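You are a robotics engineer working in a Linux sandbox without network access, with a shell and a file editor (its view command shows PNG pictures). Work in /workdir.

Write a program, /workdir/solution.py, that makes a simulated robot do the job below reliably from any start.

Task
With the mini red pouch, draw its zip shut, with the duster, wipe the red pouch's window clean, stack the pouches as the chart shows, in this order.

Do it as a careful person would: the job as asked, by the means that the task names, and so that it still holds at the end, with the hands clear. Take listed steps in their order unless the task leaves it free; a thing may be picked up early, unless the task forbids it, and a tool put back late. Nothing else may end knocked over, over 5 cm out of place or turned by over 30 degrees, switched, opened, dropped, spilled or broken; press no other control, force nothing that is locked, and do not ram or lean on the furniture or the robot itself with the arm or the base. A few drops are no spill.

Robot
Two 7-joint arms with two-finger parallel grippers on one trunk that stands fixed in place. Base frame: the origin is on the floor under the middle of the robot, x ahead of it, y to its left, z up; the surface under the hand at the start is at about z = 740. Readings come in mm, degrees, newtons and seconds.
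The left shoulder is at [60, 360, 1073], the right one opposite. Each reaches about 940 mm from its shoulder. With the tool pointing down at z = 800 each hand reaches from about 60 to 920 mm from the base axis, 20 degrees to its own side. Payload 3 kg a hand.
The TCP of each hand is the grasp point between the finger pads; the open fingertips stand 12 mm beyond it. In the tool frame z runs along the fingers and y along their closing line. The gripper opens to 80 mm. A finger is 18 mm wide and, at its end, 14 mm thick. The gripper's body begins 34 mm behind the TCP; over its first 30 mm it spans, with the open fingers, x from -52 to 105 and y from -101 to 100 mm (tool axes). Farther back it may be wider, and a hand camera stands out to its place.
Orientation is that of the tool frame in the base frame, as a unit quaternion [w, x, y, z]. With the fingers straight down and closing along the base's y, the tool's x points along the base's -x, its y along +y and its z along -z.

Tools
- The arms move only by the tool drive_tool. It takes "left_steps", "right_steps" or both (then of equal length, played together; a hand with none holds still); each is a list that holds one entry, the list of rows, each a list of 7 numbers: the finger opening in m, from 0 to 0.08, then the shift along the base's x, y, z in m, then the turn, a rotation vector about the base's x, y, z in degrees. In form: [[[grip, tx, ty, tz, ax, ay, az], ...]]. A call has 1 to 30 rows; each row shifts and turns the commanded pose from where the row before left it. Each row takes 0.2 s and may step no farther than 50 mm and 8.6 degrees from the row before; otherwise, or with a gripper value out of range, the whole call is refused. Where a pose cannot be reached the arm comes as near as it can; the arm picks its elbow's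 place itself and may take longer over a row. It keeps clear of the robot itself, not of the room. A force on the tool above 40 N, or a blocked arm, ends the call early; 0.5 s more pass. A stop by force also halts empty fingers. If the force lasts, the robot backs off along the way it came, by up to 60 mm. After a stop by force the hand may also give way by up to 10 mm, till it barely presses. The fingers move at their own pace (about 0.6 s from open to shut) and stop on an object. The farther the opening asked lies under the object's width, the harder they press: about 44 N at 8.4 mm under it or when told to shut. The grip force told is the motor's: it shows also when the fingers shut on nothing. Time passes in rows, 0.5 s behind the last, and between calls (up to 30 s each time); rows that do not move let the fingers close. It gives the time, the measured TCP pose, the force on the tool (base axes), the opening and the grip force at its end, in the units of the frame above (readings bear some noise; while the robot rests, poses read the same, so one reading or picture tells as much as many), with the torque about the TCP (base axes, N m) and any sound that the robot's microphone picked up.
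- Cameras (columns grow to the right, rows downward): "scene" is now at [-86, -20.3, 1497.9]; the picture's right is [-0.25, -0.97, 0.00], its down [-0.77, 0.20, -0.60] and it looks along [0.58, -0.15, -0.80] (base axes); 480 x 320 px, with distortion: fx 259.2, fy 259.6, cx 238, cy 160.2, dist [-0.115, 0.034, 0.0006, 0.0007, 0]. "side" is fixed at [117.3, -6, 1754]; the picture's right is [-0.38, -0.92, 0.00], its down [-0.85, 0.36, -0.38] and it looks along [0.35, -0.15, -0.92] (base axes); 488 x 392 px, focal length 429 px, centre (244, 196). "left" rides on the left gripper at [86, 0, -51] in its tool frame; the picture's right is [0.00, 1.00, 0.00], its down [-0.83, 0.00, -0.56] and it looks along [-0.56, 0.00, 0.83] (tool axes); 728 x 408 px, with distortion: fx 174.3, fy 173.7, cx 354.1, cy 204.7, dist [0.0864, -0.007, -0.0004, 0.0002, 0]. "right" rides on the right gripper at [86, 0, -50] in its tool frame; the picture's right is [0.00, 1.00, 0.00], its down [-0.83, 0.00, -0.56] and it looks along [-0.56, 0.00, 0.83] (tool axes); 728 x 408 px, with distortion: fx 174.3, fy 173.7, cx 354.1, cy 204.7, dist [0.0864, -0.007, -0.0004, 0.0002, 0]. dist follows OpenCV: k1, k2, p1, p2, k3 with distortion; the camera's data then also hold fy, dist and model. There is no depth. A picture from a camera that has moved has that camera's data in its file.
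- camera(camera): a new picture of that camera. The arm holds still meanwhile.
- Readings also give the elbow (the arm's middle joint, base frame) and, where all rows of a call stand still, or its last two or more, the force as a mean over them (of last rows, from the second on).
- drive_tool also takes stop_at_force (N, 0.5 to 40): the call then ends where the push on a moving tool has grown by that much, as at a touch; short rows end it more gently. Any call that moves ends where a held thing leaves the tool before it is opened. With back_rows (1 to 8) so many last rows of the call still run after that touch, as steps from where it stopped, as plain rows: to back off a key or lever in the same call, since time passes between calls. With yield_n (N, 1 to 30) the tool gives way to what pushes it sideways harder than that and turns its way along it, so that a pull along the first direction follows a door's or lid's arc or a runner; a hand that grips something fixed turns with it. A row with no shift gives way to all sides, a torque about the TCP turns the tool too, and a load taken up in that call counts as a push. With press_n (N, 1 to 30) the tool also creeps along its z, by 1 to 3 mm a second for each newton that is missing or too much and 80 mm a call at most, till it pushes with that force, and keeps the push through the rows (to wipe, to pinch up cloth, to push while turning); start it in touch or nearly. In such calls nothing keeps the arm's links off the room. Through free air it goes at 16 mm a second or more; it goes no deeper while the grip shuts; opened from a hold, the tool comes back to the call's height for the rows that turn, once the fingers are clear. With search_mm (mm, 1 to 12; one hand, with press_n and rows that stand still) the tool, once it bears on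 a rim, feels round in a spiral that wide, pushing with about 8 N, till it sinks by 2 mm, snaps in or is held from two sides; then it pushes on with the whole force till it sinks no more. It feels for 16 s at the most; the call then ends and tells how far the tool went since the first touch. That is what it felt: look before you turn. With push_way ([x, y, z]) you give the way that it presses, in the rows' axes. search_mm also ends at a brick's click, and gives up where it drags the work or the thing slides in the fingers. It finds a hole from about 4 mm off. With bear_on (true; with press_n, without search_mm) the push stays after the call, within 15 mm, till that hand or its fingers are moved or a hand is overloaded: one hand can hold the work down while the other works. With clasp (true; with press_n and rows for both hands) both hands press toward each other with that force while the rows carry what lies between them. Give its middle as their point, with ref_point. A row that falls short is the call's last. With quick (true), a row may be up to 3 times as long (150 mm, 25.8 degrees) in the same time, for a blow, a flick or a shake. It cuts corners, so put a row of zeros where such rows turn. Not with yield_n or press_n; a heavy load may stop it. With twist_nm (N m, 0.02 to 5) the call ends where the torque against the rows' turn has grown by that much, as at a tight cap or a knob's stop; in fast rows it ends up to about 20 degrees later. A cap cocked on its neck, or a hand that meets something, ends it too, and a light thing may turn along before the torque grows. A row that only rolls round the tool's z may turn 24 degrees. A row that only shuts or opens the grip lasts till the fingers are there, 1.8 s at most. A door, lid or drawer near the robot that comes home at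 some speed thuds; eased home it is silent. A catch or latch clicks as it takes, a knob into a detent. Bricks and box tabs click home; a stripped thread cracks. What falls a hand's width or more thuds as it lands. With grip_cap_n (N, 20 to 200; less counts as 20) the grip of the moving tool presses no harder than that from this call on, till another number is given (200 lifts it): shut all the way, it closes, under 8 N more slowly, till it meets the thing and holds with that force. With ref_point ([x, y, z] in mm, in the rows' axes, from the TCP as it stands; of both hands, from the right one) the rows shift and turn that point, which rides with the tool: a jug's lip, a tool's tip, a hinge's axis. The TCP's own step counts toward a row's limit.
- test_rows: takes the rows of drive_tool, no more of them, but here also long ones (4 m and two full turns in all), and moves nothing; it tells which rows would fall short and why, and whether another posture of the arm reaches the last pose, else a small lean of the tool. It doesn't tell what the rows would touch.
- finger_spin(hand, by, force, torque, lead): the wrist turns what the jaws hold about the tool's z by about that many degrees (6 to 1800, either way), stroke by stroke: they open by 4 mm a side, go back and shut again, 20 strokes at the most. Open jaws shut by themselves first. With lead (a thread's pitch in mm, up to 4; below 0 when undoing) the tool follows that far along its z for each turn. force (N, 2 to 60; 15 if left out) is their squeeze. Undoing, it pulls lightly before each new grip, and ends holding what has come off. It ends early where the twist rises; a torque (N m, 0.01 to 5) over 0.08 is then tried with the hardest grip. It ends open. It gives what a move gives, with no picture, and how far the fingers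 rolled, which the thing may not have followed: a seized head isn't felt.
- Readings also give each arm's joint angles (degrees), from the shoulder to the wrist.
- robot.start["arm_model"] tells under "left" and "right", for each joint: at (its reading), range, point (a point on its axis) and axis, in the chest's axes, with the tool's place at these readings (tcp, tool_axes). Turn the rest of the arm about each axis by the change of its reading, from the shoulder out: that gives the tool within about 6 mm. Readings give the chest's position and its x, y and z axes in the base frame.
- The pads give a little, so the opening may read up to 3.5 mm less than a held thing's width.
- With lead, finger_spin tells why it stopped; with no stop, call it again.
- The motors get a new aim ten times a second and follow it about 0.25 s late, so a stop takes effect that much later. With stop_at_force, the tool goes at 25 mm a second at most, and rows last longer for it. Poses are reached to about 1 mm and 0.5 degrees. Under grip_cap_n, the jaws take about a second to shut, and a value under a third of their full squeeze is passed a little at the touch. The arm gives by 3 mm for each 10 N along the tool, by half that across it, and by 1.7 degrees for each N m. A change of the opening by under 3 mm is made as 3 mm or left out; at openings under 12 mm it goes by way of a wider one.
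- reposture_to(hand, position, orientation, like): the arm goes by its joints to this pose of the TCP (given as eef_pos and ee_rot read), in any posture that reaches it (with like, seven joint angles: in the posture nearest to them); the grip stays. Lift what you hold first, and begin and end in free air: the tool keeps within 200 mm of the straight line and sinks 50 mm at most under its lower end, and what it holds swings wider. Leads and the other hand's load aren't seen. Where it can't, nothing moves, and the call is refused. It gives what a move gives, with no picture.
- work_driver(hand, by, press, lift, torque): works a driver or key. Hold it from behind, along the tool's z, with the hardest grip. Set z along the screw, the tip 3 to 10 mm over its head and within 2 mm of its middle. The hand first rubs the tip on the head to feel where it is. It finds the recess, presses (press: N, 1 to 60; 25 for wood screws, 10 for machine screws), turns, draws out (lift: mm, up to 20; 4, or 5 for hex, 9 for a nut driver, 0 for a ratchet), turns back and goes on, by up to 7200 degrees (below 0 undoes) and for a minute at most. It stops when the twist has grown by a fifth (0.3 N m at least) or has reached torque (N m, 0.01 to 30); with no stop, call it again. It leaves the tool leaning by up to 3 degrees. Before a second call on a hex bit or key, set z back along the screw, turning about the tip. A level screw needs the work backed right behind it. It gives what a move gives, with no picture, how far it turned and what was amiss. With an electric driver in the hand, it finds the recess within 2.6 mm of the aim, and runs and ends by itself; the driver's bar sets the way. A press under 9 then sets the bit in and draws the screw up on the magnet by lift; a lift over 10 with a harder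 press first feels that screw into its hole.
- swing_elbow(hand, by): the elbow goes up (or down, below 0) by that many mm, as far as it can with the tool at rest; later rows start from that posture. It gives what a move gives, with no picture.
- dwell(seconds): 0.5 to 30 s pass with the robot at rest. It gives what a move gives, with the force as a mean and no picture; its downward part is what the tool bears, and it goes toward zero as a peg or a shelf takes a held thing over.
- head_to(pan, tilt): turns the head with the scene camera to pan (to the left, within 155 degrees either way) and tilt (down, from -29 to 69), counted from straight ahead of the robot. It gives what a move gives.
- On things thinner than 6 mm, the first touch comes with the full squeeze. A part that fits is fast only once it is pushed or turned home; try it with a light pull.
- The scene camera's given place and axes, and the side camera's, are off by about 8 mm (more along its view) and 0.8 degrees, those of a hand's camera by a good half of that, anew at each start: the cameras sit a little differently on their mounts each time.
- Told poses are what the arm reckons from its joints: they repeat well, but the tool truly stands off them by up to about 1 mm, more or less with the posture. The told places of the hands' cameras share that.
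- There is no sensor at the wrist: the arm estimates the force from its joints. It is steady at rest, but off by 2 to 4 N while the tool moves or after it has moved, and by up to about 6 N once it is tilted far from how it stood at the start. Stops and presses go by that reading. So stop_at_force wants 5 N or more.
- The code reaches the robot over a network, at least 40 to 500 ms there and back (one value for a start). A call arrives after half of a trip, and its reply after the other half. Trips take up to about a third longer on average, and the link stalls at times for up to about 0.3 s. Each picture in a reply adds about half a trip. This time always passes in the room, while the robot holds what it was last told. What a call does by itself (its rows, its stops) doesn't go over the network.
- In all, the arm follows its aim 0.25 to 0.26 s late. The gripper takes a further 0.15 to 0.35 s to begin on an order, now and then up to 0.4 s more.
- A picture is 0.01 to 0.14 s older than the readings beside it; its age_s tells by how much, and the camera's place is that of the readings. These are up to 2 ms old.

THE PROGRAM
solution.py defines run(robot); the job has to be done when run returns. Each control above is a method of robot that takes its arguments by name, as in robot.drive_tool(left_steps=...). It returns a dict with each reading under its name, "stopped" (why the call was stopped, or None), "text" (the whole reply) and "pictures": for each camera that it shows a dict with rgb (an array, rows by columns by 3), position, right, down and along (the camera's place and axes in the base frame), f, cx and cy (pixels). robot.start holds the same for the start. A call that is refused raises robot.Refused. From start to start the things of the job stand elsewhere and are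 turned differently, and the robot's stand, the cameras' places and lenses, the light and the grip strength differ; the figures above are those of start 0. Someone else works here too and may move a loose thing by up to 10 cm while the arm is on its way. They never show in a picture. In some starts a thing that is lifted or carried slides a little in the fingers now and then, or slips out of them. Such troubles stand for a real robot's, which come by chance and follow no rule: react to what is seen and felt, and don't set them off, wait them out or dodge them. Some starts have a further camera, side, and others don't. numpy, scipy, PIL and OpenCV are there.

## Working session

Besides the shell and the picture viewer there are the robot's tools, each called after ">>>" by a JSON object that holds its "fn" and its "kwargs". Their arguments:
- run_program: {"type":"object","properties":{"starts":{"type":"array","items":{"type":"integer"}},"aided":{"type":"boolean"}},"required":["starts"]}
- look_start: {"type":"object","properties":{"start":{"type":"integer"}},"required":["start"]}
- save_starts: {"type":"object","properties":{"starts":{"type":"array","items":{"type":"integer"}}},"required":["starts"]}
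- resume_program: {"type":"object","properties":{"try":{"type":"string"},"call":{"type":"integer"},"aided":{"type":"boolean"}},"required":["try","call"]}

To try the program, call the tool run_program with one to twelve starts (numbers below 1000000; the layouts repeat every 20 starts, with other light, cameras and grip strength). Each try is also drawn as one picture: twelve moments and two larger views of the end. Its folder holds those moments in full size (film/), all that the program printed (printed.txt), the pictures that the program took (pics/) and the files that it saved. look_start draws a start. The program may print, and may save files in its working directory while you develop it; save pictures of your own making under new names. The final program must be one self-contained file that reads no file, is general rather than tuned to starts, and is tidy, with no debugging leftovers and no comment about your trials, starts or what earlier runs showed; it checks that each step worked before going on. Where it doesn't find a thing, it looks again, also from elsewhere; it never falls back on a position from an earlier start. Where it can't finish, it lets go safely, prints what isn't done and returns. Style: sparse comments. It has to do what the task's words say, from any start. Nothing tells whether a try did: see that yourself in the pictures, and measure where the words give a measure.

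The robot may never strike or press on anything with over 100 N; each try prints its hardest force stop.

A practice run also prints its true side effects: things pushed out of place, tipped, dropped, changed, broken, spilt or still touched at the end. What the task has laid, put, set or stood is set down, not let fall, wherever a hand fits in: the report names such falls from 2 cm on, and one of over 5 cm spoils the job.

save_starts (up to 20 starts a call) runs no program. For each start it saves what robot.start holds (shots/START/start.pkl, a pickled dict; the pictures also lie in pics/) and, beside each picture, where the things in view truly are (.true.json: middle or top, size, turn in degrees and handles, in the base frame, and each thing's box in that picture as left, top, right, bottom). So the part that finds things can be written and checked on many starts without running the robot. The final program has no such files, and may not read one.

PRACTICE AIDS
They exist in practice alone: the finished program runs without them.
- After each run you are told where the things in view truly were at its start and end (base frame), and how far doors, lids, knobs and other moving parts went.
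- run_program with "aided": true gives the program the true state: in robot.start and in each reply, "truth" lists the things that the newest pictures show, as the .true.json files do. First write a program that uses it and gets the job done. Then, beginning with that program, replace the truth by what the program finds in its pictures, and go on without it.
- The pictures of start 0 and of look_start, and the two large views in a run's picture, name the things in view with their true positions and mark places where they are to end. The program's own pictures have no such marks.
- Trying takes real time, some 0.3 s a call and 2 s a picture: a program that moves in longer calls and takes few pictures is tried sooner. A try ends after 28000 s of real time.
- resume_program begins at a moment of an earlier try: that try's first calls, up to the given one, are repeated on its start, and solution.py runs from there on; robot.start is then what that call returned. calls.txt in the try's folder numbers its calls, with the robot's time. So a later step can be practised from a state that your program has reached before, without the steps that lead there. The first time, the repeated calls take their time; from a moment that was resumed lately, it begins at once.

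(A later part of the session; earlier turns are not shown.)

```bash
cd /workdir && cat src/p2_find.py
```

```text
# ---------------------------------------------------------------- finding things

POUCH, CORNER = vec(52.3, 76.8), 26.0
PLATE, CARD = vec(72.5, 100), vec(55, 80)
THICK = {'red': 36.0, 'blue': 24.5, 'card': 2.0, 'plate': 8.0, 'duster': 3.0, 'rack': 110.0}
ZIP_DEPTH, ZIP_END, PULL = 15.5, 62.0, 27.0


class Thing(namedtuple('Thing', 'pos yaw', defaults=(0.0,))):
    """The middle of a thing's top, and the heading of its short axis."""

    def at(self, x, y, z=0.0):
        return self.pos + turn(Z, self.yaw) @ vec(x, y, z)

    def local(self, point):
        return (point - self.pos) @ turn(Z, self.yaw)


def apart(a, b):
    return norm((a - b)[:2])


def placed(points, poses):
    """Points turned and shifted by each row of x, y, yaw."""
    ahead, left = heading(poses[:, 2:]), heading(poses[:, 2:] + 90)
    return points[:, :1] * ahead + points[:, 1:2] * left + points[:, 2:] * Z + poses[:, None] * (1, 1, 0)


def disc(size):
    return cv2.getStructuringElement(cv2.MORPH_ELLIPSE, (int(size) | 1,) * 2)


def colour_mask(view, colour):
    """Pale colours are judged against the board's wood, which takes out the camera's cast."""
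    r, g, b = np.moveaxis(view.log, 2, 0)
    tan = (r - b > 0.24) & (r - g < 0.36) & (g - b > 0.1)
    wood = tan & (g >= np.percentile(g[tan], 95) - 0.3) if tan.any() else ~tan
    warm, light = r - b - np.median((r - b)[wood]), g - np.median(g[wood])
    masks = {
        'red': (r - g > 0.45) & (b - g > -0.12),
        'blue': (b - r > 0.4) & (b - g > 0.1),
        'wood': (abs(warm) < 0.15) & (r - g < 0.3) & (light > -0.45),
        'rack': tan & (light < -0.5),
        'plate': (abs(warm + 0.38) < 0.18) & (light > -0.2),
        'duster': (abs(warm + 0.28) < 0.12) & (abs(light + 0.45) < 0.4),
        'pull': (light < -0.7) & (abs(r - g) < 0.4),
    }
    return masks[colour].astype(np.float32)


class Plan:
    """A view redrawn square on, as if all that it shows lay in one plane."""

    def __init__(self, view, middle, half, cell, axes=(X, Y), wall=np.inf):
        rows, columns = (np.arange(-h, h + cell, cell) for h in half)
        self.points = middle + rows[:, None, None] * axes[0] + columns[:, None] * axes[1]
        self.view, self.cell, self.pixels = view, cell, view.project(self.points)
        self.seen = (self.show(view.free) > 0.99) & (self.points[..., 0] < wall)

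    def show(self, image):
        return self.view.sample(image, self.pixels)

    def mask(self, colour):
        return self.seen & (self.show(colour_mask(self.view, colour)) > 0.5)

    def morph(self, mask, how, size):
        return cv2.morphologyEx(mask.astype(np.uint8), how, disc(size / self.cell)) > 0

    def blobs(self, colour, least, fill=0, trim=0, within=True):
        """Patches of a colour with at least that area, the largest first."""
        mask = self.morph(self.mask(colour) & within, cv2.MORPH_CLOSE, fill)
        labels, _ = ndimage.label(self.morph(mask, cv2.MORPH_OPEN, trim))
        areas = np.bincount(labels.ravel())[1:] * self.cell ** 2
        return [labels == i + 1 for i in np.argsort(-areas) if areas[i] >= least]

    def oblong(self, blob):
        points = self.points[blob]
        (x, y), (a, b), angle = cv2.minAreaRect(points[:, :2].astype(np.float32))
        return Thing(vec(x, y, points[0, 2]), wrap(angle + 90 * (a > b)))


def find_layout(view, floor, wall):
    """Rough places of everything on the board that bears the red pouch, from afar."""
    plan = Plan(view, vec(650, 0, floor + 12), (500, 850), 3.0, wall=wall - 25)
    reds = plan.blobs('red', 5000, 12, 12)
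    for wood in plan.blobs('wood', 40000, trim=12):
        board = wood.any(axis=1)[:, None] & wood.any(axis=0)
        red = [blob for blob in reds if board[blob].mean() > 0.6]
        if red:
            near = plan.morph(board, cv2.MORPH_DILATE, 120)
            found = {
                'red': red[:1],
                'blue': plan.blobs('blue', 6000, 0, 60, near),
                'duster': plan.blobs('duster', 2500, 6, 36, board)[:1],
                'plate': plan.blobs('plate', 14000, 0, 75, near)[:1],
                'rack': plan.blobs('rack', 4000, 15, 45, board)[:1],
            }
            return {kind: [Thing(at_height(pos, floor + THICK[kind]), yaw) for pos, yaw in map(plan.oblong, blobs)]
                    for kind, blobs in found.items() if blobs}
    return {}


def find_bare_spot(view, near):
    plan = Plan(view, near, (60, 170), 2.0)
    room = ndimage.distance_transform_edt(np.pad(plan.morph(plan.mask('wood'), cv2.MORPH_CLOSE, 10), 1))[1:-1, 1:-1]
    return plan.points[np.unravel_index(room.argmax(), room.shape)] if room.max() > 12 else None


def find_chart_bar(view, x):
    """Where the line of sight to the chart's red bar crosses the upright plane at x."""
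    plan = Plan(view, vec(x, view.eye[1], 1100), (270, 700), 2.0, (Z, Y))
    blue = plan.morph(plan.mask('blue'), cv2.MORPH_DILATE, 60)
    bars = [blob for blob in plan.blobs('red', 600, 14) if blue[blob].any()]
    return plan.points[bars[0]].mean(axis=0) if bars else None


def crossing(eyes, points):
    ways = [(point - eye) / norm(point - eye) for eye, point in zip(eyes, points)]
    across = [np.eye(3) - np.outer(way, way) for way in ways]
    return np.linalg.solve(sum(across), sum(a @ eye for a, eye in zip(across, eyes)))


def read_chart(view, bar, floor):
    """The layers from the bottom up: coloured bars are pouches, thin tan ones are cards."""
    plan = Plan(view, at_height(bar, floor + 280), (220, 35), 1.0, (Z, Y))
    seen = plan.seen.all(axis=1)
    r, g, b = plan.show(view.log).mean(axis=1).T
    blue, red = (ndimage.binary_closing(seen & rows, np.ones(9)) for rows in (b - r > 0.5, r - g > 0.6))
    rest = seen & ~blue & ~red
    if not rest.any():
        return []
    paper = rest & (g >= np.median(g[rest]))
    card = rest & (g - b > np.median((g - b)[paper]) + 0.06) & (g < np.median(g[paper]) - 0.15)
    layers = [(band.start, kind) for kind, rows, least in (('blue', blue, 15), ('red', red, 15), ('card', card, 3))
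              for band, in ndimage.find_objects(ndimage.label(rows)[0]) if band.stop - band.start >= least]
    return [kind for _, kind in sorted(layers)]


def fit_outline(view, unlike, guess, half, corner=0.0, thick=0.0):
    """The pose at which the image steps up most clearly across the outline of a box."""
    arc = (0, 30, 60, 90) if corner else (0,)
    corners = [vec(*(half - corner), 0) * np.sign(heading(45.0 + q)) + corner * heading(q + a + 0.0)
               for q in (0, 90, 180, 270) for a in arc]
    points, ways = polyline(corners + corners[:1], 9)

    def score(poses, gaps):
        at, way = placed(points + Z * guess.pos[2], poses), placed(ways, poses * Z)
        at[..., 2] -= thick * (np.cross(view.eye - at, way)[..., 2] > 0)
        sides = [view.across(unlike, at, way, gap) for gap in gaps]
        return np.mean([np.tanh((out - inside) / (0.1 + inside)) * seen for inside, out, seen in sides], axis=(0, 2))

    pixel = view.focal[0] / norm(guess.pos - view.eye)
    pose, quality = search(lambda p: score(p, [7 * pixel]), (*guess.pos[:2], guess.yaw), (30, 30, 18), (5, 5, 6), 1)
    if quality < 0.7:
        pose, _ = search(lambda p: score(p, [9 * pixel]), pose, (130, 130, 90), (10, 10, 10), 1)
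    gaps = vec(0.8, 2, 4.5) * pixel
    (x, y, yaw), quality = search(lambda p: score(p, gaps), pose, (9, 9, 8), (3, 3, 2))
    return Thing(vec(x, y, guess.pos[2]), wrap(yaw, guess.yaw)), quality


def find(view, kind, guess):
    """The thing near the guess, and how well it shows, from 0 to 1."""
    if kind == 'rack':
        return find_racked_card(view, guess)
    if kind == 'duster':
        return find_duster(view, guess)
    if kind == 'card':
        image = view.log - np.median(Plan(view, guess.pos, (25, 25), 5.0).show(view.log), axis=(0, 1))
        return fit_outline(view, np.hypot(image[..., 1], 3 * (image[..., 0] - image[..., 2])), guess, CARD)
    unlike = 1 - cv2.morphologyEx(colour_mask(view, kind), cv2.MORPH_CLOSE, disc(9))
    shape = (PLATE, 0.0) if kind == 'plate' else (POUCH, CORNER)
    return fit_outline(view, 0.25 * unlike, guess, *shape, THICK[kind])


def find_duster(view, guess):
    plan = Plan(view, guess.pos, (190, 190), 2.0)
    wood, best = plan.mask('wood'), (guess, 0.0)
    for blob in plan.blobs('duster', 1500, 8, 24):
        around = plan.morph(blob, cv2.MORPH_DILATE, 24) & ~plan.morph(blob, cv2.MORPH_DILATE, 10)
        quality = (wood[around].mean() + plan.seen[around].all()) / 2 * (blob.sum() * plan.cell ** 2 < 15000)
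        if quality > best[1]:
            best = Thing(plan.points[blob].mean(axis=0)), quality
    return best


def find_racked_card(view, guess):
    """An upright card, by its light cut edges round a dark face; its yaw is that of its top edge."""
    w = CARD[1]
    points, ways = polyline(vec((-w, 0, -70), (-w, 0, 0), (w, 0, 0), (w, 0, -50)) + Z * guess.pos[2], 6)
    inner = points * (0.93, 1, 1) - Z * 7
    green = np.ascontiguousarray(view.log[..., 1])

    def score(poses, gap):
        at = placed(points, poses)
        one, other, seen = view.across(green, at, placed(ways, poses * Z), gap)
        edge, face = (view.sample(green, view.project(p)) for p in (at, placed(inner, poses)))
        peak = np.tanh(4 * (edge - one)) + np.tanh(4 * (edge - other))
        return ((peak + np.tanh(4 * (edge - face))) * seen).mean(axis=1) / 2

    pose, _ = search(lambda p: score(p, 3.0), (*guess.pos[:2], 0), (51, 130, 4), (3, 1.3, 2), 1)
    (x, y, yaw), quality = search(lambda p: score(p, 2.5), pose, (4, 1.5, 1.5), (1, 0.5, 0.5), 2)
    return Thing(vec(x, y, guess.pos[2]), yaw), quality


def zip_track(s):
    """The slider's place on a pouch and the heading into the pouch, s mm on from the middle of its end."""
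    straight, arc = POUCH[0] - CORNER, CORNER * np.pi / 2
    inward = 90 + np.sign(s) * np.clip((abs(s) - straight) / arc, 0, 1) * 90
    middle = np.stack([np.clip(s, -straight, straight), CORNER - POUCH[1] + np.maximum(abs(s) - straight - arc, 0),
                       np.full_like(inward, -ZIP_DEPTH)], -1)
    return middle - (CORNER + 1) * heading(inward), inward


def find_pull(views, pouch):
    """How far along its track the slider is, where its pull's tip is on the pouch, and how well the pull shows."""
    darks = [cv2.GaussianBlur(colour_mask(view, 'pull'), (0, 0), 1.5) for view in views]
    lengths = PULL + vec(-17, -14, -11, -8, -5, -2, 2, 5)[:, None]
    weights = vec(1, 1, 1, 1, 1, 2, -2, -1) / 7

    def ray(poses):
        s, swing, droop = poses.T
        slider, inward = zip_track(s)
        slope = heading(droop)
        return slider[:, None], -(heading(inward + swing) * slope[:, :1] + Z * slope[:, 1:2])[:, None]

    def score(poses):
        slider, way = (part @ turn(Z, -pouch.yaw) for part in ray(poses))
        at, total = pouch.pos + slider + way * lengths, 0
        for view, dark in zip(views, darks):
            one, other, seen = view.across(dark, at, way, 7 * view.focal[0] / norm(pouch.pos - view.eye))
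            total = total + ((view.sample(dark, view.project(at)) - (one + other) / 2) * seen) @ weights
        return total / len(views)

    pose, quality = search(score, (0, 0, 21), (70, 88, 35), (2, 6, 7), 3)
    slider, way = ray(pose[None])
    return pose[0], (slider + way * PULL).ravel(), quality
```

```bash
cd /workdir && cat src/p3_arm.py
```

```text
# ---------------------------------------------------------------- arms

class Trouble(Exception):
    pass


Goal = namedtuple('Goal', 'pos angles grip pace', defaults=(None, None, None, 45.0))


def box(xs, ys, zs):
    return np.array(list(itertools.product(xs, ys, zs)), float)


HAND = np.vstack([box((-24, 24), (-102, 102), (-34,)), box((-32, 32), (-104, 104), (-60, -100)),
                  box((-52,), (-25, 25), (-52, -100)), box((108,), (-22, 22), (-38, -85))]
                 + [54 * heading(np.arange(0.0, 360, 45)) - Z * back for back in (160, 295)])


def finger(opening):
    return np.vstack([box((-10, 10), (-1, 15), (13, -4)), box((-11, 11), (14, 27), (-18, -36))]) + Y * opening / 2


class Arm:
    def __init__(self, rig, side):
        self.rig, self.side = rig, side
        self.sign = 1 if side == 'left' else -1
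        self.shoulder = vec(60, 360 * self.sign, 1073)
        self.home = vec(420, 580 * self.sign, 1020)
        self.angles, self.grip, self.source = np.zeros(3), 80.0, None
        self.mount, self.tilt, self.shot = None, np.zeros(3), None
        self.sync()
        self.calibrate(rig.state['pictures'].get(side) or rig.picture(side))

    def reading(self, name):
        return np.array(self.rig.state[f'{self.side}_{name}'], float)

    @property
    def opening(self):
        return float(self.reading('opening'))

    def measured(self):
        return self.reading('eef_pos'), Rotation.from_quat(np.roll(self.reading('ee_rot'), -1)).as_matrix()

    def sync(self):
        self.pos, rot = self.measured()
        yaw, pitch, roll = Rotation.from_matrix(rot @ DOWN).as_euler('ZYX', degrees=True)
        self.angles = vec(wrap(yaw, self.angles[0], 360), -pitch, -roll)

    def error(self):
        pos, rot = self.measured()
        return max(norm(pos - self.pos), 2 * norm(rotvec(rot @ tool(*self.angles).T)))

    def holds(self):
        return self.grip == 0 and self.opening > 0.7

    def lean(self, pos, angles):
        """How far the hand has to lean away from the shoulder to leave the arm room."""
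        return float(np.clip((370 - apart(wrist(pos, angles), self.shoulder)) / 5.5, 0, 15))

    def rows(self, goals):
        rows = []
        for goal in goals:
            pos = self.pos if goal.pos is None else goal.pos
            angles = self.angles if goal.angles is None else vec(*goal.angles)
            self.grip = self.grip if goal.grip is None else goal.grip
            n = int(max(norm(pos - self.pos) / goal.pace, norm(angles - self.angles) / 7.5) + 0.98) or 1
            for p, a in zip(np.linspace(self.pos, pos, n + 1)[1:], np.linspace(self.angles, angles, n + 1)[1:]):
                shift, spin = self.rig.off_wall(p, a) - self.pos, rotvec(tool(*a) @ tool(*self.angles).T)
                parts = int(max(norm(shift) / 49, norm(spin) / 8.5)) + 1
                shift = np.round(shift / parts, 1)
                rows += [np.r_[self.grip / 1000, shift / 1000, spin / parts].tolist()] * parts
                self.pos, self.angles = self.pos + shift * parts, a
        return rows

    def follow(self, goals, **options):
        return self.rig.drive({self: goals}, **options)

    def move(self, pos=None, angles=None, grip=None, pace=45.0, rest=0, **options):
        return self.follow([Goal(pos, angles, grip, pace)] + [Goal()] * rest, **options)

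    def rise(self, height, pace=45.0):
        self.move(self.pos + Z * height, pace=pace, slack=np.inf)
        self.sync()

    def swing(self, pos, angles):
        """By the joints, into the posture with the elbow up."""
        x, y, _ = wrist(pos, angles) - self.shoulder
        bearing = np.degrees(np.arctan2(y, x))
        like = vec(-self.sign * bearing, 20, 0, 125, 0, 35, self.sign * (angles[0] - bearing))
        quaternion = np.roll(Rotation.from_matrix(tool(*angles)).as_quat(), 1)
        self.pos, self.angles = pos, angles
        reply = self.rig.call('reposture_to', hand=self.side, position=pos.tolist(),
                              orientation=quaternion.tolist(), like=like.tolist())
        if reply['stopped'] or self.error() > 8:
            raise Trouble(reply['stopped'] or 'the arm fell short')

    def travel(self, pos, angles, grip=None):
        """Up, across and down; a swing bulges outward, so near the wall it goes in two parts."""
        rig, angles = self.rig, vec(*angles)
        if self.pos[2] < rig.clear - 15:
            self.rise(rig.clear - self.pos[2])
        low = pos[2] < rig.clear - 15
        above = rig.off_wall(at_height(pos, rig.clear) if low else pos, angles)
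        shift, spin, bulge = above - self.pos, angles - self.angles, apart(above, self.pos) ** 2 / 800
        excess = max(rig.past_wall(self.pos + shift * k, self.angles + spin * k) + bulge * k * (1 - k)
                     for k in (0.15, 0.3, 0.5, 0.7, 0.85))
        if excess > 2:
            self.swing(self.pos + shift / 2 - X * (15 + 2 * min(excess, 40)), self.angles + spin / 2)
        self.swing(above, angles)
        if low or grip not in (None, self.grip):
            self.move(pos, grip=grip)

    def park(self):
        self.travel(self.home, (0, 0, 0))

    def calibrate(self, picture):
        pos, rot = self.measured()
        view = View(picture, (picture['position'] - pos) @ rot, picture_axes(picture) @ rot)
        shift, quality = fit_mount(view, self.opening)
        self.mount = view.eye + shift * (quality > 0.5)

    def shoot(self):
        self.shot = self.rig.picture(self.side), *self.measured(), self.opening
        return self.shot

    def view(self, picture, pos, rot, opening):
        tilted = rot @ Rotation.from_rotvec(self.tilt).as_matrix()
        view = View(picture, pos + tilted @ self.mount, picture_axes(picture) @ rot @ tilted.T)
        body = box((-24, 26), np.linspace(-104, 104, 9), (-32, -50))
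        for part in (finger(opening), finger(opening) * (1, -1, 1), body):
            outline = cv2.convexHull(view.project(pos + part @ rot.T).astype(np.int32))
            cv2.fillConvexPoly(view.free, outline, 0)
        return view

    def look(self):
        return self.view(*self.shoot())

    def aim(self, eye, angles, over=True):
        (self.travel if over else self.move)(eye - tool(*angles) @ self.mount, angles, 80)


def wrist(pos, angles):
    return pos - tool(*angles)[:, 2] * 320


def picture_axes(picture):
    return vec(picture['right'], picture['down'], picture['along'])


class Rig:
    def __init__(self, robot):
        self.robot, self.state = robot, dict(robot.start)
        self.wall, self.clear = np.inf, 900.0
        self.left, self.right = Arm(self, 'left'), Arm(self, 'right')

    def call(self, name, **arguments):
        try:
            reply = getattr(self.robot, name)(**arguments)
        except self.robot.Refused as refusal:
            raise Trouble(f'{name} was refused: {refusal}')
        self.state.update(reply)
        return reply

    def picture(self, camera):
        return self.call('camera', camera=camera)['pictures'][camera]

    def overview(self):
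        picture = self.picture('scene')
        return View(picture, vec(*picture['position']), picture_axes(picture))

    def past_wall(self, pos, angles):
        return pos[0] + (HAND @ tool(*angles)[0]).max() + 14 - self.wall

    def off_wall(self, pos, angles):
        return pos - X * max(0.0, self.past_wall(pos, angles))

    def drive(self, plans, slack=6.0, **options):
        """Plays the goals of one or both arms; tells whether an expected touch ended them."""
        rows = {arm: arm.rows(goals) for arm, goals in plans.items()}
        count = max(map(len, rows.values()))
        for arm in rows:
            rows[arm] += [[arm.grip / 1000] + [0.0] * 6] * (count - len(rows[arm]))
        for i in range(0, count, 30):
            steps = {f'{arm.side}_steps': [rows[arm][i:i + 30]] for arm in rows}
            stopped = self.call('drive_tool', **steps, **options)['stopped']
            if stopped:
                break
        pressed, error = 'press_n' in options, max(arm.error() for arm in rows)
        if stopped or pressed or error > slack:
            for arm in rows:
                arm.sync()
            if not pressed and not (stopped and 'stop_at_force' in options):
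                raise Trouble(stopped or f'the arm fell {error:.0f} mm short')
        return bool(stopped)
```

```bash
cd /workdir && sed -n 1,330p src/p4_job.py
```

```text
# ---------------------------------------------------------------- the job

TABLE = 740.0
REACH = 778.0
CARD_GRIP = 23.0


class Job:
    def __init__(self, robot):
        self.rig = Rig(robot)
        self.left, self.right = self.rig.left, self.rig.right
        self.floor = TABLE + 10
        self.things, self.chart, self.stack, self.vacant = {}, [], [], None
        self.halves_wiped = self.half_turns = 0

    def attempt(self, step, *arguments, tries=3):
        for remaining in range(tries - 1, -1, -1):
            try:
                return step(*arguments)
            except Trouble as trouble:
                print(f'{step.__name__}: {trouble}')
                self.let_go()
                if not remaining:
                    raise

    def let_go(self):
        for arm in (self.left, self.right):
            arm.sync()
            try:
                if arm.holds() and arm.source:
                    pos, angles = arm.source
                    arm.travel(pos + Z * 110, angles)
                    arm.move(pos + Z * 3, pace=5, stop_at_force=8)
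                arm.source = None
                if arm.grip == 0:
                    arm.move(grip=28, rest=2, slack=np.inf)
                if apart(arm.pos, arm.home) > 50:
                    arm.rise(45, 15)
                    arm.move(arm.pos + (0, 40 * arm.sign, 90), slack=np.inf)
                    arm.park()
            except Trouble as trouble:
                print(f'clearing the {arm.side} hand: {trouble}')

    # -- looking

    def hover(self, arm, kind, thing, yaw, shift=0.0):
        height = {'plate': 230, 'card': 210, 'rack': 190}.get(kind, 170)
        eye = thing.pos + shift + Z * height - heading(yaw) * (35 + 20 * abs(np.sin(np.radians(yaw - thing.yaw))))
        arm.aim(eye + vec(-40, 70, 0) * (kind == 'rack'), (yaw, 0, 0))

    def locate(self, arm, kind, guess, yaw=0.0):
        """Looks from straight above; failing that, from higher up and from all round."""
        shifts = [vec(0, 0, 110), vec(0, 130, 90), vec(0, -130, 90), vec(-110, 0, 90)]
        shift = np.zeros(3)
        for _ in range(8):
            self.hover(arm, kind, guess, yaw, shift)
            thing, quality = find(arm.look(), kind, Thing(guess.pos + shift * (0.6, 0.6, 0), guess.yaw))
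            if quality > 0.55 and not shift.any() and apart(thing.pos, guess.pos) < (150 if kind == 'rack' else 35):
                return thing
            if quality > 0.55:
                guess, shift = thing, np.zeros(3)
            elif shifts:
                shift = shifts.pop(0)
            else:
                break
        raise Trouble(f'the {kind} thing was not found')

    def survey(self):
        rig = self.rig
        rig.drive({arm: [Goal(arm.home, (0, 0, 0), 80)] for arm in (self.left, self.right)}, slack=60)
        view, rough = self.scan(('red',))
        rig.wall = max(thing.pos[0] for things in rough.values() for thing in things) + 50
        self.study_chart(view)
        red = self.gauge(rough['red'][0])
        _, self.things = self.scan(('red', 'duster', 'plate', 'rack') + ('blue',) * self.chart.count('blue'), view)
        bias = np.clip(red.pos - self.things['red'][0].pos, -35, 35)
        self.things = {kind: [Thing(pos + bias, yaw) for pos, yaw in things] for kind, things in self.things.items()}
        self.things['red'] = [red]

    def scan(self, wanted, view=None):
        for pan in (None, None, -10, -40, 20):
            if pan is not None:
                self.right.park()
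                self.rig.call('head_to', pan=pan, tilt=50)
            view = view or self.rig.overview()
            layout = find_layout(view, self.floor, self.rig.wall)
            if all(len(layout.get(kind, ())) >= wanted.count(kind) for kind in wanted):
                return view, layout
            view = None
        raise Trouble('not all things of the job were found')

    def gauge(self, guess):
        """Feels the board's height, and takes the right camera's tilt from two views of the red pouch."""
        arm = self.right
        red = self.locate(arm, 'red', guess)
        shots = [arm.shot]
        spot = find_bare_spot(arm.view(*arm.shot), at_height(red.pos, self.floor))
        if spot is None:
            raise Trouble('no bare spot shows on the board')
        arm.travel(at_height(spot, TABLE + 42), (0, 0, 0), 0)
        if not arm.move(at_height(spot, TABLE), pace=1, stop_at_force=6):
            raise Trouble('the board was not felt')
        self.floor = arm.pos[2] - TIP - 0.3
        self.rig.clear = self.floor + 155
        red = Thing(at_height(red.pos, self.floor + THICK['red']), red.yaw)
        self.hover(arm, 'red', red, 110.0)
        shots.append(arm.shoot())

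        def mismatch(*tilt):
            arm.tilt = vec(*tilt, 0)
            a, b = (find(arm.view(*shot), 'red', red)[0].pos for shot in shots)
            return (a - b)[:2]

        gaps = np.array([mismatch(*tilt) for tilt in ((0.03, 0), (0, 0.03), (-0.03, 0), (0, -0.03))])
        tilt = np.linalg.lstsq((gaps[2:] - gaps[:2]).T / 0.06, gaps.mean(axis=0), rcond=None)[0]
        arm.tilt = vec(*tilt, 0) * (norm(tilt) < 0.04)
        return find(arm.view(*shots[1]), 'red', red)[0]

    def study_chart(self, overview):
        """Reads the chart, whose distance is also that of the wall."""
        arm, safe = self.left, self.rig.wall
        guess = find_chart_bar(overview, safe + 70)
        eyes, points = [], []
        for aside in (90, -90, 0, -250, 250):
            arm.aim(vec(safe - 230, aside + (0 if guess is None else guess[1]), self.floor + 380), (0, 30, 0))
            view = arm.look()
            point = find_chart_bar(view, safe)
            if point is not None:
                eyes, points = eyes + [view.eye], points + [point]
            if len(points) == 2:
                break
        else:
            raise Trouble('the chart was not found')
        bar = crossing(eyes, points)
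        self.rig.wall = bar[0] - 2
        for back, height in ((160, 230), (190, 260), (150, 200)):
            arm.aim(at_height(bar - X * back, self.floor + height), (0, 45, 0))
            self.chart = read_chart(arm.look(), bar, self.floor)
            if self.chart.count('red') == 1 and 'blue' in self.chart:
                return arm.park()
        raise Trouble('the chart could not be read')

    # -- the zip

    def inspect_zip(self, expected):
        arm = self.right
        red = self.things['red'][0] = self.locate(arm, 'red', self.things['red'][0], 70.0)
        for side in (expected, -expected):
            views = []
            for x, y, yaw in ((20, -140, 15), (110, -120, 45)):
                arm.aim(red.at(x * side, y, 95), (red.yaw + 90 + yaw * side, 0, 0), over=not views)
                views.append(arm.look())
            s, tip, quality = find_pull(views, red)
            if quality > 0.35:
                return red, s, tip
        raise Trouble('the pull was not found')

    def shut_zip(self):
        red, s, tip = self.inspect_zip(-1)
        if s < ZIP_END - 6:
            self.draw_zip(red, s, tip)
            _, s, _ = self.inspect_zip(1)
        if s < ZIP_END - 6:
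            raise Trouble('the slider is not at its end')

    def draw_zip(self, red, start, tip):
        """The fingers face the pouch from the pull's tip and swing the pull out as they close."""
        arm, slider = self.right, zip_track(start)[0]
        core = vec(*np.clip(tip[:2], CORNER - POUCH, POUCH - CORNER), 0)
        facing = wrap(np.degrees(np.arctan2(*(core - tip)[1::-1])), 90, 360)
        yaw = np.clip(facing, 15, 145)
        length = (slider - core) @ heading(yaw) + CORNER + 12
        opening = 2 * abs((tip - slider) @ heading(yaw + 90)) + 22

        def goal(s, yaw, pitch, height, pace=5.0):
            pos = red.at(*(zip_track(s)[0] - length * heading(yaw)))
            return Goal(at_height(pos, self.floor + height), (red.yaw + yaw, pitch, 0), pace=pace)

        lean = min(arm.lean(*goal(start, yaw, 0, 0)[:2]), 8)
        height = np.clip(THICK['red'] + tip[2] + 6, 14.5 + lean / 10, 28)
        above = goal(start, yaw, -lean, 70, 30)._replace(grip=opening)
        arm.follow([above, Goal(), Goal(), goal(start, yaw, -lean, height, 8)])
        arm.look()  # DEV
        arm.move(grip=0, rest=2, grip_cap_n=200)
        arm.look()  # DEV
        if not 0.7 < arm.opening < 2.6:
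            raise Trouble('the pull is not between the fingers')
        arm.follow([goal(start, a, -lean, max(height, 17)) for a in np.linspace(yaw, max(yaw, 85), 10)])
        path = [goal(s, np.clip(zip_track(s)[1], max(yaw, 85), 145), np.interp(s, (-30, 50), (-lean, 13)),
                     np.interp(s, (-30, 20), (max(height, 17), 25))) for s in np.linspace(start, ZIP_END + 16, 24)]
        arm.follow(path[:1])
        aside, angles = at_height(red.at(0, 230), self.rig.clear), (red.yaw - 65, 16, 0)
        self.left.travel(aside, angles)
        self.hold(red.at(-4, 35), angles, 50)
        arm.follow(path + [Goal()] * 2, slack=10)
        arm.look()  # DEV
        arm.follow(path[-3:-2])
        arm.move(grip=14, rest=2)
        arm.move(arm.pos - heading(arm.angles[0]) * 15 + Z * 12, pace=8)
        self.left.rise(60, 12)
        self.left.move(aside)
        self.left.park()

    def hold(self, point, angles, grip):
        arm = self.left
        arm.follow([Goal(point + (0, 40, 60), angles, grip), Goal(point + Z * 30, pace=25),
                    Goal(at_height(point, self.floor + 23), pace=8)])
        arm.move(rest=3, press_n=20, bear_on=True, push_way=[0, 0, -1])

    # -- the window

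    def wipe_window(self):
        arm = self.right
        self.take_duster()
        while self.halves_wiped < 2:
            if self.halves_wiped > self.half_turns:
                self.turn_pouch()
            self.wipe_half()
        self.left.park()
        pos, angles = arm.source
        arm.travel(pos + Z * 65, angles)
        arm.move(pos + Z * 3, pace=10)
        arm.move(grip=50, rest=1)
        arm.source = None
        arm.move(pos + Z * 90, pace=25)
        self.things['duster'] = [self.locate(arm, 'duster', self.things['duster'][0])]

    def take_duster(self):
        arm = self.right
        for yaw, height, grip in ((0, 14.0, 44), (70, 12.5, 60), (0, 11.5, 70)):
            duster = self.things['duster'][0] = self.locate(arm, 'duster', self.things['duster'][0])
            lean = arm.lean(duster.pos, (yaw, 0, 0))
            pos, angles = at_height(duster.pos, self.floor + height + lean / 10), (yaw, -lean, 0)
            arm.follow([Goal(pos + Z * 70, angles, grip, 25), Goal(pos + Z * 25, pace=20), Goal(pos, pace=7)])
            arm.move(grip=0, rest=2, grip_cap_n=200)
            if arm.holds():
                arm.source = pos, angles
                return arm.move(at_height(pos, self.rig.clear), pace=25)
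        raise Trouble('the duster could not be pinched up')

    def stand_by(self):
        red = self.things['red'][0]
        self.right.travel(at_height(red.at(40, -220), self.rig.clear), (red.yaw + 90, 10, 0))

    def wipe_half(self):
        """Wipes the right half of the window while the left hand holds the other."""
        arm = self.right
        for _ in range(3):
            self.stand_by()
            red = self.things['red'][0] = self.locate(self.left, 'red', self.things['red'][0], -90.0)
            self.hold(red.at(0, 60), (red.yaw - 90, 20, 0), 44)
            angles = (red.yaw + 90, 28, -arm.lean(red.at(-30, -58), (red.yaw + 90, 28, 0)))
            arm.follow([Goal(red.at(0, -60, 100), angles, pace=30), Goal(red.at(0, -35, 70), pace=20),
                        Goal(red.at(0, -35, 3), pace=12)])
            arm.follow([Goal(red.at(x, y, z), pace=17) for x in (0, 15, 30, -15, -30)
                        for y, z in ((-58, 3), (0, -1), (-58, 3))], slack=10)
            if not arm.holds():
                raise Trouble('the duster has left the fingers')
            arm.move(red.at(0, -70, 120), pace=25)
            self.stand_by()
            self.left.rise(60, 12)
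            self.things['red'] = [self.locate(self.left, 'red', red, -90.0)]
            if apart(self.things['red'][0].at(0, -40), red.at(0, -40)) < 12:
                self.halves_wiped += 1
                return
        raise Trouble('the pouch slides about under the duster')

    def turn_pouch(self):
        """Half a turn under the spread fingers, far enough from the plate for the corners to pass."""
        arm, red, plate = self.left, self.things['red'][0], self.things['plate'][0]
        spot = red.pos
        while norm(np.maximum(abs(plate.local(spot)[:2]) - PLATE, 0)) < 95 and apart(spot, red.pos) < 25:
            spot = spot + Y * 5
        arm.travel(red.pos + Z * 40, (red.yaw, 0, 0), 80)
        arm.follow([Goal(red.pos - Z, pace=10), Goal(), Goal(spot - Z, pace=5), Goal(angles=(-188, 0, 0)), Goal(),
                    Goal(spot + Z * 50, pace=15)])
        self.things['red'] = [Thing(spot)]
        self.half_turns += 1

    # -- the stack

    def build_stack(self):
        self.stack = [('plate', self.attempt(self.locate, self.right, 'plate', self.things['plate'][0]))]
        for kind in self.chart:
            self.attempt(self.add_layer, kind)

    def target(self):
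        """Where the next layer goes: between the plate's middle and that of the top layer."""
        plate, top = self.stack[0][1], self.stack[-1][1]
        yaw = wrap(plate.yaw, -10)
        return Thing(at_height((plate.pos + top.pos) / 2, top.pos[2]), (yaw + wrap(top.yaw, yaw)) / 2)

    def add_layer(self, kind):
        arm = self.right
        if kind == 'card':
            self.take_card()
            self.lay_card()
        else:
            self.take_pouch(arm, self.next_pouch(kind))
            self.lay_pouch(arm, self.target(), THICK[kind])
        pos, yaw = self.target()
        spot = Thing(pos + Z * THICK[kind], yaw)
        layer = self.locate(arm, kind, spot)
        print('LAYER', kind, spot.local(layer.pos), round(layer.yaw - yaw, 1))  # DEV
        if len(self.stack) == 1 and apart(layer.pos, pos) > 6:
            self.centre_card(layer, spot)
            layer = self.locate(arm, kind, spot)
            print('LAYER again', kind, spot.local(layer.pos), round(layer.yaw - yaw, 1))  # DEV
        if kind != 'card':
            self.vacant = self.things[kind].pop(0)
        self.stack.append((kind, layer))
        self.rig.clear = max(self.rig.clear, layer.pos[2] + 70)

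    def take_card(self):
        arm = self.right
        card = self.locate(arm, 'rack', self.things['rack'][0])
        pos, angles = card.pos - Z * CARD_GRIP, (card.yaw, 0, 0)
        arm.move(card.pos + Z * 30, angles, 16, pace=25, rest=3)
        if arm.move(pos, pace=5, stop_at_force=7):
            raise Trouble('a finger met the cards')
        arm.move(grip=0, rest=5, grip_cap_n=200)
        if not arm.holds():
            raise Trouble('no card is between the fingers')
        arm.source = pos, angles
        arm.follow([Goal(pos + Z * 30, pace=12), Goal(pos + Z * 145, pace=25)])

    def lay_card(self):
        """Stands the card on its far edge and lets it lean down on the lower finger."""
```

```bash
cd /workdir && sed -n 331,800p src/p4_job.py; cat dev/mk.py; cat build.sh; cat dev/log.sh
```

```text
        arm, on_plate = self.right, len(self.stack) == 1
        spot = self.target()
        roll, yaw, length = 22.0, spot.yaw + 90, 2 * CARD[0] - CARD_GRIP
        arm.travel(at_height(spot.at(10, 0), max(arm.pos[2], spot.pos[2] + 145)), (yaw, 0, roll * (not on_plate)))
        find(arm.look(), *self.stack[-1])  # DEV
        if on_plate:
            arm.move(spot.at(0, 0, length + 35), pace=25)
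            if not arm.move(spot.at(0, 0, length - 12), pace=1.2, stop_at_force=6):
                raise Trouble('the plate was not felt')
            length = arm.pos[2] - spot.pos[2]
        held = tool(yaw, 0, roll)[:, 2] * length
        foot = self.rig.off_wall(spot.at(28 if on_plate else 42, 0) - held, (yaw, 0, roll)) + held
        arm.follow([Goal(foot - held + Z * 25, (yaw, 0, roll), pace=20), Goal(foot - held + Z * 2, pace=6)])
        arm.move(grip=80, rest=1)
        arm.source = None
        way = heading(spot.yaw)

        def support(lean, push=0.0):
            angles = (yaw, 0, np.interp(lean, (44, 90), (roll, 12)))
            tip = foot + way * push + 106 * (Z * np.cos(np.radians(lean)) - way * np.sin(np.radians(lean)))
            return Goal(tip - tool(*angles) @ vec(0, 40, -3), angles, pace=6 if push else 9)

        end, push = (80, 0.1) if on_plate else (87, CARD[0] - spot.local(foot)[0])
        arm.follow([support(lean) for lean in np.linspace(46, end, 11)] + [support(end, push), Goal(), support(end, -9)])

    def centre_card(self, card, spot):
        """Slides the card over the plate under the spread fingertips."""
        arm, back = self.right, -np.clip(card.pos[0] - spot.pos[0] + 10, 0, 35) * X
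        offset = back @ turn(Z, card.yaw) + Z * TIP
        arm.travel(card.at(*offset) + Z * 8, (card.yaw, 0, 0), 70)
        if arm.move(arm.pos - Z * 15, pace=0.8, stop_at_force=5):
            arm.follow([Goal(), Goal(), Goal(at_height(spot.at(*offset), arm.pos[2]), (spot.yaw, 0, 0), pace=3), Goal()],
                       press_n=5)
        arm.rise(30, 10)

    def next_pouch(self, colour):
        """The nearest pouch of the colour; the left hand brings it over if it is out of reach."""
        pouches, shoulder = self.things[colour], self.right.shoulder
        pouches.sort(key=lambda pouch: apart(pouch.pos, self.stack[0][1].pos))
        if apart(pouches[0].pos - X * 45, shoulder) > REACH and self.vacant and apart(self.vacant.pos, pouches[0].pos) > 60:
            self.right.park()
            self.take_pouch(self.left, self.locate(self.left, colour, pouches[0], -90.0))
            self.lay_pouch(self.left, Thing(at_height(self.vacant.pos, self.floor)), THICK[colour])
            self.left.park()
            pouches[0] = self.vacant
        pouches[0] = self.locate(self.right, colour, pouches[0], 90.0)
        return pouches[0]

    def take_pouch(self, arm, pouch):
        """Pinches the long wall on the robot's side."""
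        pouch = Thing(pouch.pos, wrap(pouch.yaw))
        pos, angles = pouch.at(-44.5, 0, -5.5), (pouch.yaw - 90 * arm.sign, 0, 0)
        arm.follow([Goal(pos + Z * 80, angles, 30, 25), Goal(pos + Z * 25, pace=20), Goal(pos, pace=8)])
        arm.move(grip=0, rest=3, grip_cap_n=20)
        if not arm.holds():
            raise Trouble('the pouch is not between the fingers')
        arm.source = pos, angles
        way = heading(pouch.yaw)
        arm.follow([Goal(pos + way * 10 + Z * 40, pace=10), Goal(pos + way * 20 + Z * 150, pace=18)])

    def lay_pouch(self, arm, spot, thick):
        """It hangs from the fingers, so its far side touches first and it levels out on the way down."""
        pos, angles = spot.at(-46.5, 0, thick - 5.5), (spot.yaw - 90 * arm.sign, 0, 0)
        way, height = heading(spot.yaw), max(arm.pos[2], spot.pos[2] + 140)
        arm.follow([Goal(at_height(arm.pos, height), pace=25), Goal(at_height(pos + way * 12, height), angles, pace=22),
                    Goal(), Goal()])
        arm.look()  # DEV
        arm.follow([Goal(pos + way * ahead + Z * up, pace=pace)
                    for ahead, up, pace in ((12, 105, 15), (12, 60, 8), (8, 40, 7), (2, 20, 7), (0, 7, 5))])
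        arm.move(grip=28, rest=2)
        arm.source = None
        arm.follow([Goal(pos + Z * 22, pace=5), Goal(pos + Z * 60, grip=80, pace=10)])
# mk.py "zw:0,3" "s:20,21" -> dev/m3.py, which picks the steps by start
import sys,pickle
M={}
for a in sys.argv[1:]:
    m,l=a.split(':')
    for i in l.split(','): M[pickle.load(open(f'/workdir/shots/{i}/start.pkl','rb'))['left_eef_pos'][0]]=m
open('/workdir/dev/m3.py','w').write(f'''
def run(robot):
    mode = {M}.get(robot.start['left_eef_pos'][0], 'zws')
    job = Job(robot)
    try:
        job.attempt(job.survey, tries=1)
        print('SURVEY', job.floor, job.rig.wall, np.degrees(job.right.tilt).round(2).tolist(), job.chart, {{k: [t.pos for t in v] for k, v in job.things.items()}})
        for k, step in (('z', job.shut_zip), ('w', job.wipe_window)):
            try:
                if k in mode: job.attempt(step, tries=2)
            except Trouble: pass
        if 's' in mode: job.build_stack(); job.let_go()
    except Trouble as e: print('END', e)
''')
#!/bin/bash
# build.sh [main]: with a main file a traced build, else the clean one
cd /workdir
if [ -n "$1" ]; then cat src/p1_base.py src/p2_find.py src/p3_arm.py dev/trace.py src/p4_job.py $1 > solution.py
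else cat src/p1_base.py src/p2_find.py src/p3_arm.py src/p4_job.py src/p5_run.py | grep -v "# DEV" > solution.py; fi
python -c "import ast;ast.parse(open('/workdir/solution.py').read())"
#!/bin/bash
# log.sh run start from to
f=/workdir/runs/$1_start$2/trace.txt; [ -f $f ] || f=/workdir/runs/$1_start$2/printed.txt
awk -v a=$3 -v b=$4 '/^\[[0-9]+\]/{n=substr($1,2)+0} n>=a&&n<=b' $f | sed -E 's/ q=\[[^]]*\]//; s/ r=[0-9]+//; s/ +/ /g; s/\[ /[/g; s/ \]/]/g; s/ \[\[.*//; s/(build_stack|add_layer|wipe_window|shut_zip)\.//g' | grep -v " pic " | cut -c1-${5:-170}
```

```bash
cd /workdir && cat dev/trace.py; cat dev/off.py; cat dev/ed.py; ls runs | tail -30; ls runs/017_start1 | head -50; nproc; free -g
```

```text
# ---- development tracing
import pickle as _pk, time as _tm, sys as _sys
np.set_printoptions(suppress=True, precision=1, linewidth=220)
_call = Rig.call
_print = print; _LOG = open('trace.txt', 'w')
def print(*a):
    _print(*a, file=_LOG, flush=True)
    if not str(a[0]).startswith(('[', ' ', 'SURVEY')): _print(f'@{_N[0]}', *[str(x)[:110] for x in a])
_N = [0]; _T0 = _tm.time(); _SEEN = {}
def _traced(self, name, **a):
    o = _call(self, name, **a); _N[0] += 1
    f = _sys._getframe(1); names = []
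    while f and f.f_code.co_name != 'run':
        if f.f_code.co_name not in ('drive', 'follow', 'move', 'picture', 'look', 'shoot', 'travel', 'aim', 'hover', 'attempt', '<lambda>', '<listcomp>', '<genexpr>'): names.append(f.f_code.co_name)
        f = f.f_back
    tag = '.'.join(names[::-1][-3:])
    if name == 'camera':
        c = a['camera']; arm = getattr(self, c, None); tag = getattr(self, 'tag', None) or tag; self.tag = None
        _pk.dump({**o['pictures'][c], 'cam': c, 'mount': arm and arm.mount, 'tilt': arm and arm.tilt, 'truth': o.get('truth'), 'read': {k: v for k, v in self.state.items() if k not in ('pictures', 'arm_model')}}, open(f'{_N[0]:03d}_{tag}.pkl', 'wb'))
        print(f'[{_N[0]}] pic {c} {tag}')
    else:
        for arm in (self.left, self.right):
            if arm.side + '_steps' in a or a.get('hand') == arm.side:
                print(f"[{_N[0]}] t={o.get('t')} r={_tm.time()-_T0:.0f} {tag} {arm.side[0]} {arm.reading('eef_pos')} a={np.round(arm.angles).astype(int)} e={arm.error():.1f} F={arm.reading('contact_force')} o={arm.opening} g={arm.reading('gripper_force')} q={np.round(arm.reading('joint angles')).astype(int)}" + (f" STOP {o['stopped']}" if o.get('stopped') else '') + (f" SND {o['sound']}" if o.get('sound') else ''))
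    for t in o.get('truth') or []:
        if not any(w in t['name'] for w in ('pouch', 'card', 'duster', 'plate')): continue
        key = (t['name'], *t['centre'], t.get('yaw'), t.get('tilt'))
        if not any(k[0] == key[0] and max(abs(np.array(k[1:4]) - key[1:4])) < 2 and k[4:] == key[4:] for k in _SEEN):
            _SEEN[key] = 1
            print('        T', t['name'], [int(v) for v in t['centre']], t.get('yaw', ''), t.get('tilt', ''), t.get('top_z', ''), [[int(v) for v in c[:2]] for c in t.get('corners', [])] or '')
    return o
Rig.call = _traced
def truth(rig, name): return [t for t in rig.state.get('truth') or [] if name in t['name']]
def _logged(f):
    def g(*a):
        o = f(*a); print('    >>', f.__name__, *[x for x in a if isinstance(x, str)], str(o).replace('np.float64', '').replace('array', '')[:700]); return o
    return g
_find = find
def find(view, kind, guess):
    t, q = _find(view, kind, guess); print(f'    >> find {kind} {t.pos} yaw {t.yaw:.1f} q={q:.2f} (guess {guess.pos} {guess.yaw:.0f})'); return t, q
find_pull, read_chart, crossing = map(_logged, (find_pull, read_chart, crossing))
exec(open('/workdir/src/p1_base.py').read())
import pickle,time,glob,json
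np.set_printoptions(suppress=True,precision=2,linewidth=200)
def pose(s,h):
    w,x,y,z=s[h+'_ee_rot']; return np.array(s[h+'_eef_pos']),Rotation.from_quat([x,y,z,w]).as_matrix()
def toolview(p,s,h):
    t,R=pose(s,h)
    return View(p,R.T@(p['position']-t),np.array([p['right'],p['down'],p['along']])@R)
def start(i): return pickle.load(open(f'/workdir/shots/{i}/start.pkl','rb'))
def mount(s,h):
    v=toolview(s['pictures'][h],s,h); return v.eye+fit_mount(v,s[h+'_opening'])[0]
def baseview(p,s,h,m):
    t,R=pose(s,h); return View(p,t+R@m,np.array([p['right'],p['down'],p['along']]))
def raster(v,o,a,b,w,h,s,img=None):
    A,B=np.meshgrid(np.arange(w*s)/s-w/2,np.arange(h*s)/s-h/2)
    return v.sample(v.rgb[...,::-1].copy() if img is None else img,v.project(np.array(o,float)+A[...,None]*a+B[...,None]*b))
def mont(I,cols,name='/workdir/tmp/m1.png'):
    I=[np.clip(i if i.ndim==3 else np.dstack([i]*3),0,255).astype(np.uint8) for i in I]
    H=max(i.shape[0] for i in I);W=max(i.shape[1] for i in I)
    I=[cv2.copyMakeBorder(i,0,H-i.shape[0],0,W-i.shape[1],0) for i in I]
    while len(I)%cols: I.append(I[0]*0)
    cv2.imwrite(name,np.vstack([np.hstack(I[i:i+cols]) for i in range(0,len(I),cols)]))
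def things(i):
    T=[]
    for f in glob.glob(f'/workdir/shots/{i}/pics/*.true.json'):
        for t in json.load(open(f))['things']:
            if not any(t['centre']==u['centre'] for u in T): T.append(t)
    return T
exec(open('/workdir/src/p2_find.py').read()); exec(open('/workdir/src/p3_arm.py').read())
def load(f):
    p=pickle.load(open(f,'rb')); c=p['cam']
    if c=='scene': v=View(p,vec(*p['position']),picture_axes(p))
    else:
        a=Arm.__new__(Arm); a.mount=p['mount']; a.tilt=p.get('tilt',np.zeros(3)); v=a.view(p,*pose(p['read'],c),p['read'][c+'_opening'])
    v.truth=p['truth'] or []; v.name=f.split('runs/')[-1]; v.p=p
    return v
def tr(v,n): return [t for t in v.truth if n in t['name']]
def label(im,t):
    im=np.ascontiguousarray(np.clip(im,0,255).astype(np.uint8)); cv2.putText(im,t,(3,12),0,0.42,(0,255,255),1); return im
def planimg(pl): return pl.view.sample(pl.view.rgb[...,::-1].copy(),pl.view.project(pl.points))
def draw(v,pts,im=None,col=(0,255,0),s=1):
    im=np.ascontiguousarray(v.rgb[...,::-1].astype(np.uint8)) if im is None else im
    for u in v.project(np.array(pts)): cv2.circle(im,tuple(np.round(u*s+(s-1)/2).astype(int).tolist()),0,col,-1)
    return im
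def colourmap(v):
    im=np.zeros(v.free.shape+(3,),np.uint8)
    for k,c in (('pull',(255,0,255)),('wood',(90,160,200)),('rack',(20,60,100)),('plate',(255,255,255)),('duster',(0,200,0)),('red',(0,0,255)),('blue',(255,100,0))): im[(colour_mask(v,k)*v.free)>0]=c
    return im
def sub(f, a, b):
    f = '/workdir/src/' + f if '/' not in f else f
    s = open(f).read(); assert s.count(a) == 1, (f, s.count(a), a); open(f, 'w').write(s.replace(a, b))
def block(f, a, z, b):
    f = '/workdir/src/' + f if '/' not in f else f
    s = open(f).read(); assert s.count(a) == 1, (f, s.count(a), a); i = s.index(a); j = s.index(z, i + 1) if z else len(s); open(f, 'w').write(s[:i] + b + s[j:])
011_start5
012_start5
013_start0
013_start1
013_start9
014_start0
014_start11
014_start4
016_start0
016_start11
016_start12
016_start16
016_start20
016_start21
016_start23
016_start24
016_start28
016_start3
016_start4
016_start8
017_start0
017_start1
017_start11
017_start12
017_start2
017_start3
017_start6
017_start7
017_start8
017_start9
002_survey.scan.overview.pkl
004_survey.study_chart.pkl
006_survey.study_chart.pkl
008_survey.study_chart.pkl
011_survey.gauge.locate.pkl
018_survey.gauge.pkl
020_shut_zip.inspect_zip.locate.pkl
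023_shut_zip.inspect_zip.pkl
025_shut_zip.inspect_zip.pkl
027_shut_zip.draw_zip.pkl
029_shut_zip.draw_zip.pkl
036_shut_zip.inspect_zip.locate.pkl
039_shut_zip.inspect_zip.pkl
041_shut_zip.inspect_zip.pkl
043_shut_zip.draw_zip.pkl
045_shut_zip.draw_zip.pkl
053_shut_zip.draw_zip.pkl
063_shut_zip.inspect_zip.locate.pkl
066_shut_zip.inspect_zip.pkl
068_shut_zip.inspect_zip.pkl
074_wipe_window.take_duster.locate.pkl
081_wipe_window.wipe_half.locate.pkl
093_wipe_window.wipe_half.locate.pkl
096_wipe_window.wipe_half.locate.pkl
108_wipe_window.wipe_half.locate.pkl
116_wipe_window.wipe_half.locate.pkl
135_wipe_window.take_duster.locate.pkl
142_wipe_window.wipe_half.locate.pkl
161_build_stack.locate.pkl
163_add_layer.take_card.locate.pkl
170_build_stack.add_layer.lay_card.pkl
179_build_stack.add_layer.locate.pkl
188_build_stack.add_layer.locate.pkl
192_add_layer.next_pouch.locate.pkl
197_build_stack.add_layer.lay_pouch.pkl
204_build_stack.add_layer.locate.pkl
206_add_layer.take_card.locate.pkl
212_build_stack.add_layer.lay_card.pkl
219_build_stack.add_layer.locate.pkl
calls.txt
film
film.png
pics
printed.txt
solution.py
trace.txt
2
               total        used        free      shared  buff/cache   available
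Mem:               3           0           2           0           0           3
Swap:              0           0           0
```

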